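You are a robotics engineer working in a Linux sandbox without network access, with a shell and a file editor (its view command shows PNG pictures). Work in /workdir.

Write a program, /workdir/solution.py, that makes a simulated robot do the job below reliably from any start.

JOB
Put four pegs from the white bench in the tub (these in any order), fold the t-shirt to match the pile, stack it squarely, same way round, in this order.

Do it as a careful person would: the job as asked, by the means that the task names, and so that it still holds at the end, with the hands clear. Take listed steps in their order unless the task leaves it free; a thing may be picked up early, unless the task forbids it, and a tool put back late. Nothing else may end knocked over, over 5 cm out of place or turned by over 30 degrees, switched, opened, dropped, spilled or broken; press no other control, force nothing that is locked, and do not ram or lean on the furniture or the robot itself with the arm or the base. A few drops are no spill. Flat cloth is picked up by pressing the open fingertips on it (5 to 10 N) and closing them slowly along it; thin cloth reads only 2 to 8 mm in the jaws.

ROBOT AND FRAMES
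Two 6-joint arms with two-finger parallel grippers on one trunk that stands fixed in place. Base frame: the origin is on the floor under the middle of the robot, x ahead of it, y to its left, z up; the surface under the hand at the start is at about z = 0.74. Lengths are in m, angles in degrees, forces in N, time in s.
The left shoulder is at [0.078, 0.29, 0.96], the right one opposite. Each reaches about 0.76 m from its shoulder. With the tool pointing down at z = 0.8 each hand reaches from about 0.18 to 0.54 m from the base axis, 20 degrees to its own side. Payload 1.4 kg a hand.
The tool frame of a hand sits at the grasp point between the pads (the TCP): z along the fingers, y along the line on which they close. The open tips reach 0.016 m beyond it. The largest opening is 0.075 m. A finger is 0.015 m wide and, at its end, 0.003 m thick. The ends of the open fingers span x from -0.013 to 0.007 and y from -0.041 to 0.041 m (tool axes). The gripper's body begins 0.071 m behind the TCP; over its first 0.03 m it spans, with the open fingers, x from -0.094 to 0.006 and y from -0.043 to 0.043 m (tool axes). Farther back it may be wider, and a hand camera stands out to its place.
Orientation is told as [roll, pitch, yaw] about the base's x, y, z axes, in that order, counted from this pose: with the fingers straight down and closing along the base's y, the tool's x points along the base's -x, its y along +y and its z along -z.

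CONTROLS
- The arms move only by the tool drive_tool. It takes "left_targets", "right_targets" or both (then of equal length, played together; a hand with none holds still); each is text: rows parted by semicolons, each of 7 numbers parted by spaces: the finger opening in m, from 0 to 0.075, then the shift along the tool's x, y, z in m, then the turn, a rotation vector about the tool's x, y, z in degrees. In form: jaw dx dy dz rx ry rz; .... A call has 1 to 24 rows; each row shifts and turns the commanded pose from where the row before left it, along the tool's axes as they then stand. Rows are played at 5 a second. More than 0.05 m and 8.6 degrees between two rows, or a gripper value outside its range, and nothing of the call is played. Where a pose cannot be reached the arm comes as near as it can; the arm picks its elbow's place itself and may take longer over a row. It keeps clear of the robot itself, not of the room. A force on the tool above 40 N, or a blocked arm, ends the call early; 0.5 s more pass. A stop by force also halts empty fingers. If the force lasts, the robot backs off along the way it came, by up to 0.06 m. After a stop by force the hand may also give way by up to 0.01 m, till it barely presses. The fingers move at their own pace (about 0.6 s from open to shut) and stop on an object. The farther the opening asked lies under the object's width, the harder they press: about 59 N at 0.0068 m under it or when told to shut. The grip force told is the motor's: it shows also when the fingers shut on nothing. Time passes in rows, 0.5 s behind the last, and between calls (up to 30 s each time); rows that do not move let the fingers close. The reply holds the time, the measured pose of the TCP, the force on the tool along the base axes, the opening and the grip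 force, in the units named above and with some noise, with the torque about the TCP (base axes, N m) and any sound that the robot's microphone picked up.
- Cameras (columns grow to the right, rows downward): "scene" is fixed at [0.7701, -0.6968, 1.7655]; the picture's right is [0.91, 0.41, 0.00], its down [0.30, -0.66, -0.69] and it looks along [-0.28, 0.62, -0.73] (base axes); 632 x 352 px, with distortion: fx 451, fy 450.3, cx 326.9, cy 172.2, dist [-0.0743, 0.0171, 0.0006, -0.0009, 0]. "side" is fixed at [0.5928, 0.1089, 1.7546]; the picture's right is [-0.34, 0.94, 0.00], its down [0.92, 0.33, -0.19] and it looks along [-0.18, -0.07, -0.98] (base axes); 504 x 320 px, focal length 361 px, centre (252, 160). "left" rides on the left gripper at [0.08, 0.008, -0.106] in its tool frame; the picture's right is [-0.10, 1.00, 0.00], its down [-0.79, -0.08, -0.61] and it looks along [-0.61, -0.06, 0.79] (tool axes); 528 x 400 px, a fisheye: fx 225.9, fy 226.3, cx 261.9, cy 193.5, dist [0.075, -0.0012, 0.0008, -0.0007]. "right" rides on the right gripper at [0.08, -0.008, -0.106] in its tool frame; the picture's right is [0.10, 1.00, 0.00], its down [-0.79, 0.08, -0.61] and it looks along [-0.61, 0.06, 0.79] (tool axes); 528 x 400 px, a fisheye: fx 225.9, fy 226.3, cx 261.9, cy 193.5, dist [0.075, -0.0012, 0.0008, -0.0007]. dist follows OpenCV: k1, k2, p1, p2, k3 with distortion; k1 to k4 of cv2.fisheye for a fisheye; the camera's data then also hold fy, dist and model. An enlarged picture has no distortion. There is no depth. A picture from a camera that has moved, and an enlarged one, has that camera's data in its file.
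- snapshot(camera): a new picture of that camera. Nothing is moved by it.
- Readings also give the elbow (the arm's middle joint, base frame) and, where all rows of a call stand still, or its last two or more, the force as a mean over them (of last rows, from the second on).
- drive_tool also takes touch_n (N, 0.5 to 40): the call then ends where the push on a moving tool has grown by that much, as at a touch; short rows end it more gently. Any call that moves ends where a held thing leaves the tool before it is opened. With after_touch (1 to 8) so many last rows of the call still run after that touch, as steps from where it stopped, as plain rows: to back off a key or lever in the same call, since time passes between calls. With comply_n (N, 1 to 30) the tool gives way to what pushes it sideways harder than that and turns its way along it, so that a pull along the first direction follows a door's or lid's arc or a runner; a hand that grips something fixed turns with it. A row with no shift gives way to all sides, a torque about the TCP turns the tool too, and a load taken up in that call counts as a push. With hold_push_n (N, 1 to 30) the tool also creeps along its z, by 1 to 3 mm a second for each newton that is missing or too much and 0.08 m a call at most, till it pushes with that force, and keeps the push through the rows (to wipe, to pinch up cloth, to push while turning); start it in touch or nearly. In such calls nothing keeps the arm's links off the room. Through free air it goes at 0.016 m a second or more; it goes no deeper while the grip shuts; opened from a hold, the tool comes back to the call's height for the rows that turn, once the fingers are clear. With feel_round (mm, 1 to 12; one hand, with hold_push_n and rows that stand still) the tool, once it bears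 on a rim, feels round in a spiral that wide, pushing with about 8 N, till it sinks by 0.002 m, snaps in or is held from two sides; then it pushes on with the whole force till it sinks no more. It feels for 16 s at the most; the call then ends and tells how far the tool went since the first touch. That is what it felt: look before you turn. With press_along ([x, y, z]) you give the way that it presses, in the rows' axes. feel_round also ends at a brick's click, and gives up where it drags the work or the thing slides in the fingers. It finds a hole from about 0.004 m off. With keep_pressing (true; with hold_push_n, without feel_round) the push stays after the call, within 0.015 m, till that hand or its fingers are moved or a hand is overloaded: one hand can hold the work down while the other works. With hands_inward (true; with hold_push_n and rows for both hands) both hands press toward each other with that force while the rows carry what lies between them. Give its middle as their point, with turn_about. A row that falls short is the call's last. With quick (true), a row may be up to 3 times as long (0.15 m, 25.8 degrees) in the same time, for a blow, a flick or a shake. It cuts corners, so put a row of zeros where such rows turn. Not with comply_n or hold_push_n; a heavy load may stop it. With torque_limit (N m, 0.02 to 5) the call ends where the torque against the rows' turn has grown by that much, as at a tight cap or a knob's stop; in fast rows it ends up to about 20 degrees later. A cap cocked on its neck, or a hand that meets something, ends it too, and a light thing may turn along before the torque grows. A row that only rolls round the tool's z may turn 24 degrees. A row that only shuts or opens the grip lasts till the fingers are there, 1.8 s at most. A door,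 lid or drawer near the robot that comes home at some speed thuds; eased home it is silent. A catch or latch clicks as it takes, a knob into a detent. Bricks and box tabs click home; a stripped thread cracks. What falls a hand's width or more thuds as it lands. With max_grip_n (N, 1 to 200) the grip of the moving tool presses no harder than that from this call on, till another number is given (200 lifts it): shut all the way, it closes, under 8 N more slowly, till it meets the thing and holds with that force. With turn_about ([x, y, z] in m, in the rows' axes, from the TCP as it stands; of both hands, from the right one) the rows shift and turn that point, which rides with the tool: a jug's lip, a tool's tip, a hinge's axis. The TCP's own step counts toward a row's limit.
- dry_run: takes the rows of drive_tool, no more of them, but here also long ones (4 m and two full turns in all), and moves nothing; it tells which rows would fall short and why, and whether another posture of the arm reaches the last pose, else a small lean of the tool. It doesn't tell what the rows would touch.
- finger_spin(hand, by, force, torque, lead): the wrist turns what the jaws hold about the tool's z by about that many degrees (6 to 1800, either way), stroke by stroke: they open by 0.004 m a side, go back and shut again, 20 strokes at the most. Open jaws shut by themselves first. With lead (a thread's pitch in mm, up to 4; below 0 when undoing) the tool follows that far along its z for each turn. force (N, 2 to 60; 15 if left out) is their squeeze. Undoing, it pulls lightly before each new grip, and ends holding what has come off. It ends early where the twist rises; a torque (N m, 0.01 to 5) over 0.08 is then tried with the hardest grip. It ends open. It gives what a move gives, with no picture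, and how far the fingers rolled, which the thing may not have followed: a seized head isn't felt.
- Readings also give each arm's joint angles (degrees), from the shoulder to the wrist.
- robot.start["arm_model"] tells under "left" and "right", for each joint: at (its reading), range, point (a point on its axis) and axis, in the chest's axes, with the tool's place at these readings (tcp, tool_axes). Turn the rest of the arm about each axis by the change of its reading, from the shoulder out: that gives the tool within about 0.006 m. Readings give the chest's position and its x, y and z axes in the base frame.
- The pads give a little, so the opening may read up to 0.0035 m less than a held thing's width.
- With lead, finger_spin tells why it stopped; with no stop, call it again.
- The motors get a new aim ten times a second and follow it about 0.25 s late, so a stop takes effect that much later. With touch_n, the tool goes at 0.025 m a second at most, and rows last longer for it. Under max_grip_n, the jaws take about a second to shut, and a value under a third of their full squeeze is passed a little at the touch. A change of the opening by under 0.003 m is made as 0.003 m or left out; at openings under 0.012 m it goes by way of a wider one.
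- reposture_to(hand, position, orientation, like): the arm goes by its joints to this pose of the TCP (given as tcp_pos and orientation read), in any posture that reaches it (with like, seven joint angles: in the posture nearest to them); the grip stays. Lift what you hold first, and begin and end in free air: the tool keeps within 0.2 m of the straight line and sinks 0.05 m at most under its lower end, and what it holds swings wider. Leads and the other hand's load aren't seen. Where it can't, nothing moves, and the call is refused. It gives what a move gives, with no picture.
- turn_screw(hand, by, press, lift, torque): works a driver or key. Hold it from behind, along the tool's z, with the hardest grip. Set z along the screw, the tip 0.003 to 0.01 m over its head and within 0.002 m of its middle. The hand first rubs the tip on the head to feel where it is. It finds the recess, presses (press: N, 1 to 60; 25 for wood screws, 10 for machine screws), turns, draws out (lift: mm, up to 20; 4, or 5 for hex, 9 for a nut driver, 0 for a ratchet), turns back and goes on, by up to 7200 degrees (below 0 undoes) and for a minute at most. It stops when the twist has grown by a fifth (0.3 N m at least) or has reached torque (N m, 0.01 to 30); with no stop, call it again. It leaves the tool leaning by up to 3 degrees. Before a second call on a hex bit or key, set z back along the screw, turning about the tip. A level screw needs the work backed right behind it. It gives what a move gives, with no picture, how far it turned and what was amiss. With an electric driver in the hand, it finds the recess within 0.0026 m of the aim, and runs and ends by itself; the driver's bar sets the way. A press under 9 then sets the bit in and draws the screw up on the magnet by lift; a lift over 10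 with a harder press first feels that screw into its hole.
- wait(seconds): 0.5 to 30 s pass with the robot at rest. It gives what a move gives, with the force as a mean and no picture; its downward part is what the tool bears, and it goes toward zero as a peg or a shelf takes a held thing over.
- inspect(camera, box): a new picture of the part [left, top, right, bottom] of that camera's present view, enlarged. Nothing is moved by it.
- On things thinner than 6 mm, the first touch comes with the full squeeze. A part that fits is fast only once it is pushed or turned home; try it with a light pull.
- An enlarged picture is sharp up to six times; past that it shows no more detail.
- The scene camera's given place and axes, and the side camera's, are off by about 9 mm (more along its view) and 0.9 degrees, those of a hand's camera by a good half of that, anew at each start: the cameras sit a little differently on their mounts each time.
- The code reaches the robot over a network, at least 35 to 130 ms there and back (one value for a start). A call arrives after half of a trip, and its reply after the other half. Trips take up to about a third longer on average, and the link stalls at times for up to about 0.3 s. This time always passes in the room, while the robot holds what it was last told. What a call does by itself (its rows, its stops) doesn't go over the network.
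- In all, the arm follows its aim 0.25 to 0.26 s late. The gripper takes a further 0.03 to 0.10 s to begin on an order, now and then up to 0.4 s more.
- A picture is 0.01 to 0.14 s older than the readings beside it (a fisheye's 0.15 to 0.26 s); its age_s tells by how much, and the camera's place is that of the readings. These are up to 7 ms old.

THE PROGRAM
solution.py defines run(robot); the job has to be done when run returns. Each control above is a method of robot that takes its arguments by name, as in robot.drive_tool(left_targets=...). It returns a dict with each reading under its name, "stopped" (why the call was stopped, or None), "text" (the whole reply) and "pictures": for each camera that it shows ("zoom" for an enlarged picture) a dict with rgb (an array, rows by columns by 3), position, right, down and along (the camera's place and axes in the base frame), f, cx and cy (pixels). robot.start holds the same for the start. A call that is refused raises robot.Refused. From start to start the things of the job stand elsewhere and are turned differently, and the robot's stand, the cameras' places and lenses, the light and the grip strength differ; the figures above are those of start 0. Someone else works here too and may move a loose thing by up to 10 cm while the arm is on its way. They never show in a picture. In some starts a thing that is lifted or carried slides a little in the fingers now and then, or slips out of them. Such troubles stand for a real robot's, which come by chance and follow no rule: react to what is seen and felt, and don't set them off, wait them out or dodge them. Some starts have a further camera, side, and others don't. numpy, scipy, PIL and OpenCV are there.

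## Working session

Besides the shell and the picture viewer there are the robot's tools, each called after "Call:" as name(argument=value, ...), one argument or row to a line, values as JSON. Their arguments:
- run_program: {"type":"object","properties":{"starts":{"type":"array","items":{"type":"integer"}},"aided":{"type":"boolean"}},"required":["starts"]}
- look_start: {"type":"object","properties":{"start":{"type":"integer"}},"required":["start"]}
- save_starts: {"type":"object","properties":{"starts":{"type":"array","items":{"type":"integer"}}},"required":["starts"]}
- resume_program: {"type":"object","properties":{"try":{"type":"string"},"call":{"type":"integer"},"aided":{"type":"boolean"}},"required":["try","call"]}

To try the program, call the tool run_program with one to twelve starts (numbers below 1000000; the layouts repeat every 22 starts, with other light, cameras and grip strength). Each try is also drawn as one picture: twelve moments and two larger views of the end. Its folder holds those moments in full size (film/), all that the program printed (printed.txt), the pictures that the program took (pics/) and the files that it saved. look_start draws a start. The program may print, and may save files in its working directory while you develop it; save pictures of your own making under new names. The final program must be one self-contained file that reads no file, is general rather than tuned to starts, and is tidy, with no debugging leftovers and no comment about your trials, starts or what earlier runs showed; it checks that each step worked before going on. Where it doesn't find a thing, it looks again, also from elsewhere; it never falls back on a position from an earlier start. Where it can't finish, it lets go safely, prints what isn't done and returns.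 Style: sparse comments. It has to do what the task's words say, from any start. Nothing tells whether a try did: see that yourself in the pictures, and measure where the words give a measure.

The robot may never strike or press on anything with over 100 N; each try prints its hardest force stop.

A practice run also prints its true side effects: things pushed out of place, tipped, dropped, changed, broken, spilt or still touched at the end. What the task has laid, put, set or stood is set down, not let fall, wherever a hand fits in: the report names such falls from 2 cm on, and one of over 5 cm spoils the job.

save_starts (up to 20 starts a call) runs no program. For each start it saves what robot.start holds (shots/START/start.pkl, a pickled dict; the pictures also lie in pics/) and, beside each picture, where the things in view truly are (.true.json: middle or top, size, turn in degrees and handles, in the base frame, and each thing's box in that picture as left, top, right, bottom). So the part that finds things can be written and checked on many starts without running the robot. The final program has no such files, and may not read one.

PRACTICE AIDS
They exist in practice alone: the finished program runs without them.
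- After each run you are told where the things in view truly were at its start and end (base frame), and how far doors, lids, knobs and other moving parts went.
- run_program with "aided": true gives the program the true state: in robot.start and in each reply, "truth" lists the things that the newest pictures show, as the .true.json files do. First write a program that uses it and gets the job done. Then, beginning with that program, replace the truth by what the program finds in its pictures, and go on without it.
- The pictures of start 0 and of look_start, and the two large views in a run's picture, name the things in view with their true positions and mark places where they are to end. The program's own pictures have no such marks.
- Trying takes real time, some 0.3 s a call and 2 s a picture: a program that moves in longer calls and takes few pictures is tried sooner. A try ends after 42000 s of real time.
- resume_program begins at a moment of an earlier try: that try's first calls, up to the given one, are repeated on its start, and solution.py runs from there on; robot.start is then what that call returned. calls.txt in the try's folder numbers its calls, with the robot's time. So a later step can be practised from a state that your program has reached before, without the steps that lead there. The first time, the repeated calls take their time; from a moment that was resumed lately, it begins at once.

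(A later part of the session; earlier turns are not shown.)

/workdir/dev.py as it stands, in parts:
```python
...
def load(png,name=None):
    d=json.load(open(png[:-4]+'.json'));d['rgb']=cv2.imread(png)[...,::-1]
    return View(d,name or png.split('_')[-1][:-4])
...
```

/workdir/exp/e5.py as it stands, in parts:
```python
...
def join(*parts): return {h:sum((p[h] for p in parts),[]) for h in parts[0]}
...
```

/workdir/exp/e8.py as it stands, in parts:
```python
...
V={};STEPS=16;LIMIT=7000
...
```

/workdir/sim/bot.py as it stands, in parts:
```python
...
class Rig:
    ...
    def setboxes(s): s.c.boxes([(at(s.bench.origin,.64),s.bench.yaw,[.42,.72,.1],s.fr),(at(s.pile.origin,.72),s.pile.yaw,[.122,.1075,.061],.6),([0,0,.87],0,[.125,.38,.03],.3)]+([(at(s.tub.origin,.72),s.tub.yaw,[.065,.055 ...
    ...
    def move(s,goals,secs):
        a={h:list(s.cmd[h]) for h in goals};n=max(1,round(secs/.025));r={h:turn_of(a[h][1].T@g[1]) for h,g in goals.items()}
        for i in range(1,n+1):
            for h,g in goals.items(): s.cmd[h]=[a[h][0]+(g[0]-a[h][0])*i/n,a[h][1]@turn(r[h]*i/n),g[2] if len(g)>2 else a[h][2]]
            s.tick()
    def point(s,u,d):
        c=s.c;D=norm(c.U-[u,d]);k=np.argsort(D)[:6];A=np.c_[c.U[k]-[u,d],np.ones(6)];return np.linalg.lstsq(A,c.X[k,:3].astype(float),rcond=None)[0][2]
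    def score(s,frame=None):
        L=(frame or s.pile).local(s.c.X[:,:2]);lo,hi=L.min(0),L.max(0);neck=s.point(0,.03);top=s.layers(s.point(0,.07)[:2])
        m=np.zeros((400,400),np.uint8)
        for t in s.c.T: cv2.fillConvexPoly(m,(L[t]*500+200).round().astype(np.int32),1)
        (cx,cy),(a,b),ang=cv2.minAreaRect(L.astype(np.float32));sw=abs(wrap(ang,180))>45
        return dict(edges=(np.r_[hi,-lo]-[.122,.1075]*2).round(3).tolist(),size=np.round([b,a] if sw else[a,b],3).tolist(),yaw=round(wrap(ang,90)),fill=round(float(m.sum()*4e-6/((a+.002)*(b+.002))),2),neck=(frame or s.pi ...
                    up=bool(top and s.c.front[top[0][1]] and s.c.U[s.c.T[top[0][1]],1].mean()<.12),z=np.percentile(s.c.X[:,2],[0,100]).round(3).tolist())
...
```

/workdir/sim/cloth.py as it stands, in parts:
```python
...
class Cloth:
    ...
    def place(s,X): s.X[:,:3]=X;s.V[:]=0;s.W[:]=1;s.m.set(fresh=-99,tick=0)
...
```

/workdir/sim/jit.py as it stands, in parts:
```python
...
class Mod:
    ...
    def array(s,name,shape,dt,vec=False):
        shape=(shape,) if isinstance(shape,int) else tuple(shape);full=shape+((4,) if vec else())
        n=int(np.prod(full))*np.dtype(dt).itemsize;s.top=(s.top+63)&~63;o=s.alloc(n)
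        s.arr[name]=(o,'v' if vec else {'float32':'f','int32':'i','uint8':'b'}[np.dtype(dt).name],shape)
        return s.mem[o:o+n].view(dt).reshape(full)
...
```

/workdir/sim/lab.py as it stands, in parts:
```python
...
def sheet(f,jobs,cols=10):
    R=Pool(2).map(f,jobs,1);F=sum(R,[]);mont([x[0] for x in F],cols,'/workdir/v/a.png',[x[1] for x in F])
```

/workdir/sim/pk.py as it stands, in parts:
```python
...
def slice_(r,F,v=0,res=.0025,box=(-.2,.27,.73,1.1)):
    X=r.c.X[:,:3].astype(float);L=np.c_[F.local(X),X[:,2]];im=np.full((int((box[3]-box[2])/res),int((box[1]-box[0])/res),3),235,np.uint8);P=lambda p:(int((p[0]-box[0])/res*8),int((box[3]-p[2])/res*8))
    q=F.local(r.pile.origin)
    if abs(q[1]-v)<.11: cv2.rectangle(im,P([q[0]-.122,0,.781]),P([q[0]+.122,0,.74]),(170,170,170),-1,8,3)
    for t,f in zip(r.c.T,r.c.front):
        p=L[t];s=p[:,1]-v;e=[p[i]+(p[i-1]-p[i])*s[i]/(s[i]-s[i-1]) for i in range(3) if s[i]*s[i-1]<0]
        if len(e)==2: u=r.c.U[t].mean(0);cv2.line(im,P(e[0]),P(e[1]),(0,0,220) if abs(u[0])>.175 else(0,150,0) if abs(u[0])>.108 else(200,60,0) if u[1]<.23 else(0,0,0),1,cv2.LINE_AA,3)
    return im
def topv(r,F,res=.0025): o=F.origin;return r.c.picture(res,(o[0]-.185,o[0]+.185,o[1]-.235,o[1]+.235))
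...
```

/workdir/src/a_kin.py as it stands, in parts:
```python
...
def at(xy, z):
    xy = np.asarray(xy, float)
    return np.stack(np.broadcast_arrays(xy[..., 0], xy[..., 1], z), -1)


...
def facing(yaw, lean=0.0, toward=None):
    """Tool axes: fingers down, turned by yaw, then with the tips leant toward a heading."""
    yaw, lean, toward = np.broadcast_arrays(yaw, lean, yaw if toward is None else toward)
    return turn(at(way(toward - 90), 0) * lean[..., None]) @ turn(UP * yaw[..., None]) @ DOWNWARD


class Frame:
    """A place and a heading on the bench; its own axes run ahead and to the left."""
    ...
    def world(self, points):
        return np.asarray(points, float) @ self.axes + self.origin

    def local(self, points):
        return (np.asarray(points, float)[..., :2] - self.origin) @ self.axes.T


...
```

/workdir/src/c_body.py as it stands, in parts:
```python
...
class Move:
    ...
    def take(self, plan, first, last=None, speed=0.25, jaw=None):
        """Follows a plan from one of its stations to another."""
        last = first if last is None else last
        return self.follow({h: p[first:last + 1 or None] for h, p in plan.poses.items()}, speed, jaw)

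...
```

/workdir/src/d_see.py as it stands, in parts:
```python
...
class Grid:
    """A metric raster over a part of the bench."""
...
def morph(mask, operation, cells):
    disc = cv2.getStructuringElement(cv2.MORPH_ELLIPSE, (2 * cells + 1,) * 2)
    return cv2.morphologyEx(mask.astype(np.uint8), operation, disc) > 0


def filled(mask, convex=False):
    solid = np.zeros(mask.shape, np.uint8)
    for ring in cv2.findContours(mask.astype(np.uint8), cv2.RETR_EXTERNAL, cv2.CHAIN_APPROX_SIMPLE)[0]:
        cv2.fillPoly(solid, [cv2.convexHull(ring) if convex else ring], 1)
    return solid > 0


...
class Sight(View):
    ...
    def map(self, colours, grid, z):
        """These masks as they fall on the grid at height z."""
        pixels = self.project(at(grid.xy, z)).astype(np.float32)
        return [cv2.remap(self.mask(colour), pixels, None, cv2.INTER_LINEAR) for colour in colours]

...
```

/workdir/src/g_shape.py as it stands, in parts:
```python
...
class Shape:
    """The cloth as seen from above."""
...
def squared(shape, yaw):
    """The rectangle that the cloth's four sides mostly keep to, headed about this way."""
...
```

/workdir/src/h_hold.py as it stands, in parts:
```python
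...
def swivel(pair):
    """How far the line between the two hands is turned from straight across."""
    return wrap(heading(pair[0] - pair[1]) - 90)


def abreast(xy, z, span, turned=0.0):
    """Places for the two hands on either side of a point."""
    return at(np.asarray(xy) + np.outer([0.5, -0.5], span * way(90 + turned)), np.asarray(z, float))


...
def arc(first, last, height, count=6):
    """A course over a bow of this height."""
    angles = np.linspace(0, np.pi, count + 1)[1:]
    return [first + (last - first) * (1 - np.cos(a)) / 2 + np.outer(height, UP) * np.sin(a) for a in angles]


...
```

View /workdir/v/a.png

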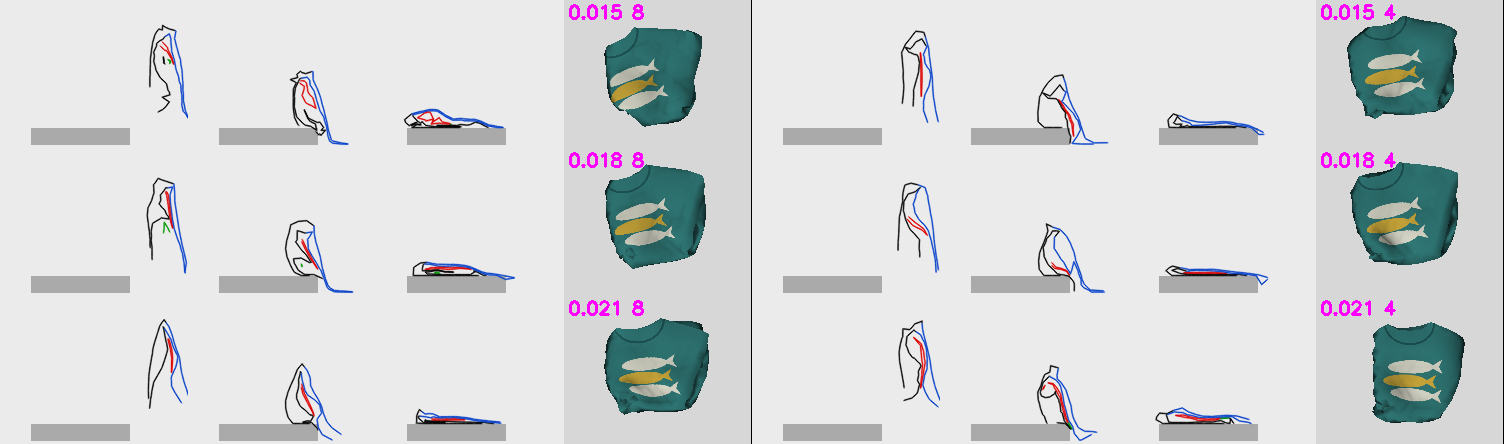

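```bash
cd /workdir && for s in 11 14 12; do echo == $s; grep -E "pinched|choice|strip|packet|FAIL" runs/014_start$s/log.txt | grep -v "None$" | tail -14 | cut -c1-170; done; grep -n "def carrying" -A22 runs/014_start11/solution.py | cut -c1-200; grep -n "class Hold" -A50 runs/014_start11/solution.py | cut -c1-200 | grep -E "spots|pinch|take|DEPTH"; ls runs/014_start11/pics | tail -22 | tr '\n' ' '
```

```text
== 11
[186 283s 4022] pinched [[0.6055, 0.2008, 0.7421], [0.5563, -0.1078, 0.7407]] [0.0051, 0.0037] [3.1, 3.9]
[196 295s 4488] choice side [[0.2363, 0.2002], [0.2416, -0.1393]] 1.775
[197 299s 4537] FAIL a movement was stopped (stopped in row 14 (right hand): the force on the tool passed its limit at 49 N (the readings are from after the stop); the co
[203 303s 4608] choice side [[0.2324, 0.2026], [0.2399, -0.1368]] 1.8775
[204 308s 4702] pinched [[0.2304, 0.2031, 0.7399], [0.2445, -0.1261, 0.7409]] [0.0039, 0.003] [17.8, 15.4]
[212 325s 5326] choice side [[0.6382, 0.1748], [0.5431, -0.1387]] 3.3939
[213 331s 5409] pinched [[0.6536, 0.1733, 0.7431], [0.5575, -0.143, 0.7409]] [0.0032, 0.0037] [3.0, 4.2]
[222 348s 5888] pinched [[0.6346, 0.186, 0.7416], [0.5506, -0.1378, 0.7404]] [0.0028, 0.0023] [2.1, 4.0]
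[227 354s 5998] strip [0.399 0.034] 90.0 [0.197 0.107] 0.0102 0.9796
[228 360s 6057] pinched [[0.4896, -0.1414, 0.7466], [0.324, -0.1383, 0.742]] [0.0035, 0.0039] [3.6, 8.8]
[234 379s 6494] packet [0.398 0.155] 91.0 [0.079 0.109] 0.0074 0.9699
[240 390s 6533] packet [0.398 0.155] 90.0 [0.079 0.109] 0.0078 0.9695
[241 396s 6626] pinched [[0.4906, 0.2035, 0.7473], [0.3258, 0.223, 0.757]] [0.0053, 0.0067] [8.9, 7.1]
[250 408s 6840] END 15 packet True 
== 14
[126 202s 2361] pinched [[0.2756, -0.1565, 0.7466], [0.5032, -0.2232, 0.7377]] [0.0024, 0.0031] [5.3, 3.6]
[138 215s 2666] choice any [[0.307, -0.0916], [0.6466, -0.1317]] 2.4571
[140 224s 2794] pinched [[0.2964, -0.108, 0.7456], [0.6666, -0.1465, 0.7417]] [0.0029, 0.0024] [6.6, 1.4]
[150 237s 3022] choice side [[0.2574, 0.2144], [0.2509, -0.1412]] 25.3207
[151 240s 3044] FAIL a movement was stopped (stopped in row 12 (left hand): the force on the tool passed its limit at 48 N (the readings are from after the stop); the com
[159 246s 3098] choice side [[0.2505, 0.2113], [0.2509, -0.1413]] 1.5847
[160 257s 3407] pinched [[0.2443, 0.2146, 0.7401], [0.2498, -0.1359, 0.7403]] [0.0026, 0.0029] [16.7, 12.6]
[169 281s 3930] pinched [[0.6532, 0.1737, 0.7467], [0.5655, -0.1575, 0.7385]] [0.0026, 0.0022] [2.3, 2.6]
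[175 287s 4149] strip [0.399 0.043] 90.0 [0.218 0.099] 0.0116 0.9592
[176 299s 4624] pinched [[0.4982, -0.1558, 0.7511], [0.3197, -0.1444, 0.7424]] [0.0031, 0.0036] [3.7, 8.1]
[182 318s 5309] packet [0.39  0.173] 93.0 [0.087 0.108] 0.0068 0.9431
[188 329s 5361] packet [0.39  0.173] 94.0 [0.088 0.108] 0.0079 0.9397
[190 342s 5837] pinched [[0.4879, 0.243, 0.7503], [0.2954, 0.249, 0.7478]] [0.0089, 0.0029] [9.8, 2.7]
[220 394s 6541] END 12 packet True 
== 12
[193 291s 4829] choice any [[0.3429, 0.2529], [0.3407, -0.1578]] 1.2095
[194 297s 4975] pinched [[0.3472, 0.254, 0.7405], [0.3448, -0.1579, 0.7404]] [0.0042, 0.0039] [11.5, 8.8]
[204 310s 5359] choice side [[0.6755, 0.1333], [0.5518, -0.1957]] 3.6206
[205 315s 5433] pinched [[0.6908, 0.1369, 0.7439], [0.5628, -0.2017, 0.7397]] [0.0025, 0.0032] [0.7, 4.0]
[213 327s 5790] choice side [[0.6375, 0.1595], [0.5498, -0.141]] 2.5111
[214 332s 5869] pinched [[0.6543, 0.1602, 0.7429], [0.5625, -0.1458, 0.7401]] [0.0047, 0.0031] [1.9, 3.7]
[222 348s 6237] choice side [[0.6147, 0.1948], [0.5396, -0.1243]] 1.9399
[223 353s 6311] pinched [[0.6309, 0.1996, 0.7429], [0.5545, -0.1272, 0.7404]] [0.0036, 0.0029] [3.0, 3.7]
[231 370s 6607] choice side [[0.6011, 0.2033], [0.5472, -0.1172]] 55.7792
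[232 375s 6645] pinched [[0.6162, 0.2024, 0.7398], [0.5614, -0.1202, 0.7399]] [0.0032, 0.0031] [2.9, 3.4]
[241 392s 6851] pinched [[0.6663, 0.1707, 0.7444], [0.5821, -0.1527, 0.7407]] [0.0036, 0.0029] [2.5, 2.6]
[246 398s 6919] strip [0.416 0.027] 90.0 [0.2   0.098] 0.011 0.9436
[247 404s 6957] pinched [[0.5005, -0.1512, 0.7474], [0.3523, -0.1484, 0.7424]] [0.0047, 0.004] [2.8, 7.2]
[253 413s 7037] END 15 packet False 
1573:    def carrying(self, packet):
1574-        """The hold on the packet's shoulders that turns it face up on the way to the pile."""
1575-        frame, pile = packet.frame, self.bench.pile
1576-        grip = packet.half - V.get("inset", [0.035, 0.032])
1577-        pinches = [Pinch(frame.world(grip * [1, side]), frame.yaw + V.get("angle", 60) * side) for side in (-1, 1)]
1578-        span, turned = 2 * grip[1] + 0.008, wrap(frame.yaw - 180)
1579-        course = [abreast(frame.world([grip[0] - back, 0]), BENCH + up, span, turned) for back, up in ((0.01, 0.08), (0.09, 0.19))]
1580-        course.append(abreast((frame.origin + pile.world([-0.1, 0])) / 2, PILE_TOP + 0.27, span, (turned + pile.yaw) / 2))
1581-        course += [abreast(pile.world([grip[0] - back, 0]), PILE_TOP + up, span, pile.yaw)
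1582-                   for back, up in ((0.22, 0.255), (0.215, 0.215), (0.145, 0.145), (0.065, 0.075), (0, 0.022))]
1583-        return Hold(self.body, pinches, leaving(course, 0.012 * pile.axes[0]), jaw=0.066)
1584-
1585-    def lay_packet(self, packet):
1586-        hold = self.carrying(packet)
1587-        if not hold.plan:
1588-            raise Failure("the hands cannot carry the folded shirt to the pile")
1589-        draw(packet.frame.world(corners_of(packet.half)), "carry", self.bench)  #DEV
1590-        hold.pinch()
1591-        Move(self.body).take(hold.plan, 0, 3, speed=0.22).play()
1592-        held("carry")  #DEV
1593-        if not hold.gripping():
1594-            raise Failure("the folded shirt slipped out")
1595-        self.laid, self.bench.pile_top = True, PILE_TOP + PACKET_THICKNESS
1308-    """Both hands' pinch on the cloth. A course lists pairs of places for the left and the right fingertips."""
1310-    def __init__(self, body, pinches, course, firm=LEVEL, floor=BENCH, jaw=PINCH_JAW):
1311-        points, outward = (np.array(column, float) for column in zip(*pinches))
1315-            spots = points + closing * jaw / 2 * np.clip(1.5 * (closing * way(outward)).sum(1, keepdims=True), -1, 1)
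1316-            steps = [(at(spots, floor + 0.11), LOOSE, SUPPLE), (at(spots, floor + 0.035), LOOSE, STIFF),
1317-                     (at(spots, floor - PINCH_DEPTH), firm, RIGID), (at(points, floor - PINCH_DEPTH), LOOSE, RIGID)]
1342-    def pinch(self):
1345-        move = Move(self.body).begin(plan, self.jaw).take(plan, 1, speed=0.25).take(plan, 2, speed=0.08).pause(1)
1346-        move.take(plan, 3, speed=0.028, jaw=0).pause(1).play()
1347-        log("pinched", self.tips().tolist(), [self.body.width(h) for h in HANDS], [self.body.force(h)[2] for h in HANDS])  #DEV
1348-        held("pinch")  #DEV
1354-        move.pause(1).grip(HANDS, 0.028, 2).pause(1).take(plan, -2, speed=0.14).take(plan, -1, speed=0.3).park().play()
257_right.json 257_right.png 260_side.json 260_side.png 261_scene.json 261_scene.png 262_left.json 262_left.png 263_right.json 263_right.png 266_scene.json 266_scene.png 267_right.json 267_right.png 270_side.json 270_side.png 271_scene.json 271_scene.png 272_left.json 272_left.png 273_right.json 273_right.png 
```

```bash
cd /workdir/sim && export OPENBLAS_NUM_THREADS=1 && cat > cb.py <<'E'
from ca import *
def placed(V,name,origin,yaw,src):
    r=Rig(c=V.get('c',.017),near=-.1,left=.72,pile=((.44,0),0),mu=V.get('mu',.7));r.bench=Frame((.44,0),90);r.setboxes();X=np.load('/workdir/tmp/%s.npy'%name).astype(float);X[:,:2]=Frame(origin,yaw).world(src.local(X));r.c.place(X);r.move({},.7);r.depth=V.get('depth',8);return r
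def run_(r,course,tw,out=None,marks=(),speed=.22):
    for k,p in enumerate(course):
        fly(r,[p],speed,[[facing(t+swivel(p)) for t in tw]])
        if k in marks: r.move({},.3);out.append((slice_(r,r.pile,.03,box=(-.235,.235,.73,1.1)),''))
def end(r,V,out):
    let(r);s=r.score();print(V,s['edges'],s['size'],s['fill'],s['neck'],s['up'],s['z'][1],flush=True)
    return out+[(slice_(r,r.pile,.03,box=(-.235,.235,.73,1.1)),''),(topv(r,r.pile),' '.join(map(str,V.values()))[:20])]
def collar_over(r,F,V,out,z=0):
    pts=F.world([[.195,-.085],[.195,.085]]);tw=take(r,pts,[F.yaw-15,F.yaw+15]);a=at(pts,.745);run_(r,arc(a,a+at(-F.axes[0]*V.get('go',.385),.03+z),[.13,.13]),tw,out,(3,))
def job(V):
    out=[];m=V['m']
    if m=='open':
        r=placed(V,'neat',(.15,0),180,Frame((.41,.19),90));pk=squared(Shape(Grid((-.2,-.5),(.95,.5),.003),mask2(r)),180);pts=pk.frame.world([[.08,-.085],[.08,.085]]);tw=take(r,pts,[180-45,180+45],.05)
        run_(r,[abreast((x,0),z,.175) for x,z in((.08,.82),(.16,.93),(.27,1.04),(.3,1.036),(.305,.996),(.375,.926),(.455,.856),(.52,.803))],tw,out,(3,5))
    if m=='D':
        r=placed(V,'neatstrip',(.72,0),180,Frame((.41,.08),90)) if 0 else None
        r=Rig(c=V.get('c',.017),pile=((.44,2),0),mu=V.get('mu',.7));r.bench=Frame((.44,0),90);r.setboxes();X=np.load('/workdir/tmp/neatstrip.npy').astype(float);F=Frame((.6,0),180);X[:,:2]=F.world(Frame((.41,.08),90).local(X));r.c.place(X);r.move({},.7);r.depth=V.get('depth',8)
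        collar_over(r,F,V,[]);let(r);r.pile=Frame((.44,0),0);r.setboxes();out.append((topv(r,Frame((.72,0),0)),''));x0=np.percentile(r.c.X[:,0],1)
        pts=np.array([[x0+.02,.08],[x0+.02,-.08]]);tw=take(r,pts,[170,-170]);run_(r,[abreast((x,0),z,.163) for x,z in((x0+.015,.79),(x0-.02,.815),(.4,.815),(.342,.8))],tw,out,(1,))
    if m=='F':
        r=placed(V,'neatstrip',(.06,0),180,Frame((.41,.08),90));pts=np.array([[.275,.085],[.275,-.085]]);tw=take(r,pts,[10,-10])
        run_(r,[abreast((x,0),z,.173) for x,z in((.28,.79),(.32,.81),(.48,.81),(.54,.795))],tw,out);let(r);out.append((topv(r,Frame((.38,0),0)),''))
        collar_over(r,Frame((r.point(.085,.035)[0]+.195,0),180),V,out,.04)
    if m=='S':
        r=placed(V,'neatstrip',(.06,0),180,Frame((.41,.08),90));F=Frame((.06,0),180);pts=F.world([[.195,-.085],[.195,.085]]);tw=take(r,pts,[F.yaw-15,F.yaw+15])
        run_(r,[abreast((x,0),z,.173) for x,z in((-.1,.85),(.2,1.24),(.57,1.25),(.57,1.2),(.32,1.),(.36,.95),(.45,.89),(.52,.805))],tw,out,(2,4))
    return end(r,V,out)
def mask2(r):
    G=Grid((-.2,-.5),(.95,.5),.003);m=np.zeros(G.xy.shape[:2],np.uint8);P=((r.c.X[:,:2]-G.low)/G.step*8)[:,::-1].round().astype(np.int32)
    for t in r.c.T: cv2.fillConvexPoly(m,P[t],1,8,3)
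    return filled(morph(m,cv2.MORPH_OPEN,1))
if __name__=='__main__': sheet(job,eval(sys.argv[1]),8)
E
time python3 cb.py "[dict(m=m,c=c,depth=d) for m,D in(('open',(8,6)),('D',(4,2)),('F',(4,2)),('S',(4,2))) for d in D for c in(.015,.019)]"
```

```text
{'m': 'open', 'c': 0.019, 'depth': 8} [-0.011, 0.061, 0.108, 0.028] [0.344, 0.273] 0.7 [0.002, 0.154] False 0.828
{'m': 'open', 'c': 0.015, 'depth': 8} [0.017, 0.104, 0.12, 0.015] [0.364, 0.292] 0.74 [-0.051, 0.177] False 0.824
{'m': 'open', 'c': 0.019, 'depth': 6} [-0.014, 0.078, 0.111, 0.029] [0.347, 0.309] 0.73 [-0.067, 0.148] False 0.823
{'m': 'open', 'c': 0.015, 'depth': 6} [-0.035, 0.053, 0.116, 0.034] [0.328, 0.285] 0.75 [-0.069, 0.148] False 0.822
{'m': 'D', 'c': 0.015, 'depth': 4} [0.02, 0.021, -0.009, 0.004] [0.255, 0.239] 0.82 [0.06, 0.005] True 0.822
{'m': 'D', 'c': 0.019, 'depth': 4} [0.023, 0.02, -0.018, 0.002] [0.246, 0.238] 0.83 [0.072, -0.001] True 0.826
{'m': 'D', 'c': 0.015, 'depth': 2} [0.042, 0.026, -0.03, -0.007] [0.254, 0.231] 0.81 [0.074, 0.029] True 0.825
{'m': 'D', 'c': 0.019, 'depth': 2} [0.044, 0.021, -0.024, 0.008] [0.258, 0.242] 0.83 [0.068, 0.014] True 0.813
{'m': 'F', 'c': 0.015, 'depth': 4} [-0.004, 0.05, -0.005, -0.015] [0.233, 0.251] 0.88 [0.03, 0.075] True 0.83
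{'m': 'F', 'c': 0.019, 'depth': 4} [-0.006, 0.031, 0.002, -0.016] [0.234, 0.222] 0.93 [0.002, 0.101] False 0.826
{'m': 'F', 'c': 0.015, 'depth': 2} [-0.001, 0.048, -0.005, -0.005] [0.238, 0.257] 0.86 [0.09, -0.003] True 0.827
{'m': 'F', 'c': 0.019, 'depth': 2} [-0.017, -0.003, 0.004, 0.007] [0.229, 0.215] 0.9 [0.075, -0.007] True 0.819
{'m': 'S', 'c': 0.015, 'depth': 4} [0.003, 0.027, -0.025, 0.034] [0.223, 0.273] 0.87 [0.084, 0.005] True 0.831
{'m': 'S', 'c': 0.019, 'depth': 4} [0.014, 0.005, -0.039, 0.01] [0.22, 0.211] 0.8 [0.109, 0.012] True 0.844
{'m': 'S', 'c': 0.019, 'depth': 2} [-0.002, 0.011, -0.038, 0.079] [0.205, 0.297] 0.72 [0.092, -0.02] False 0.838
{'m': 'S', 'c': 0.015, 'depth': 2} [0.004, -0.013, -0.05, -0.003] [0.201, 0.169] 0.72 [0.109, 0.006] True 0.842
real	1m17.691s
user	2m24.228s
sys	0m0.300s
```

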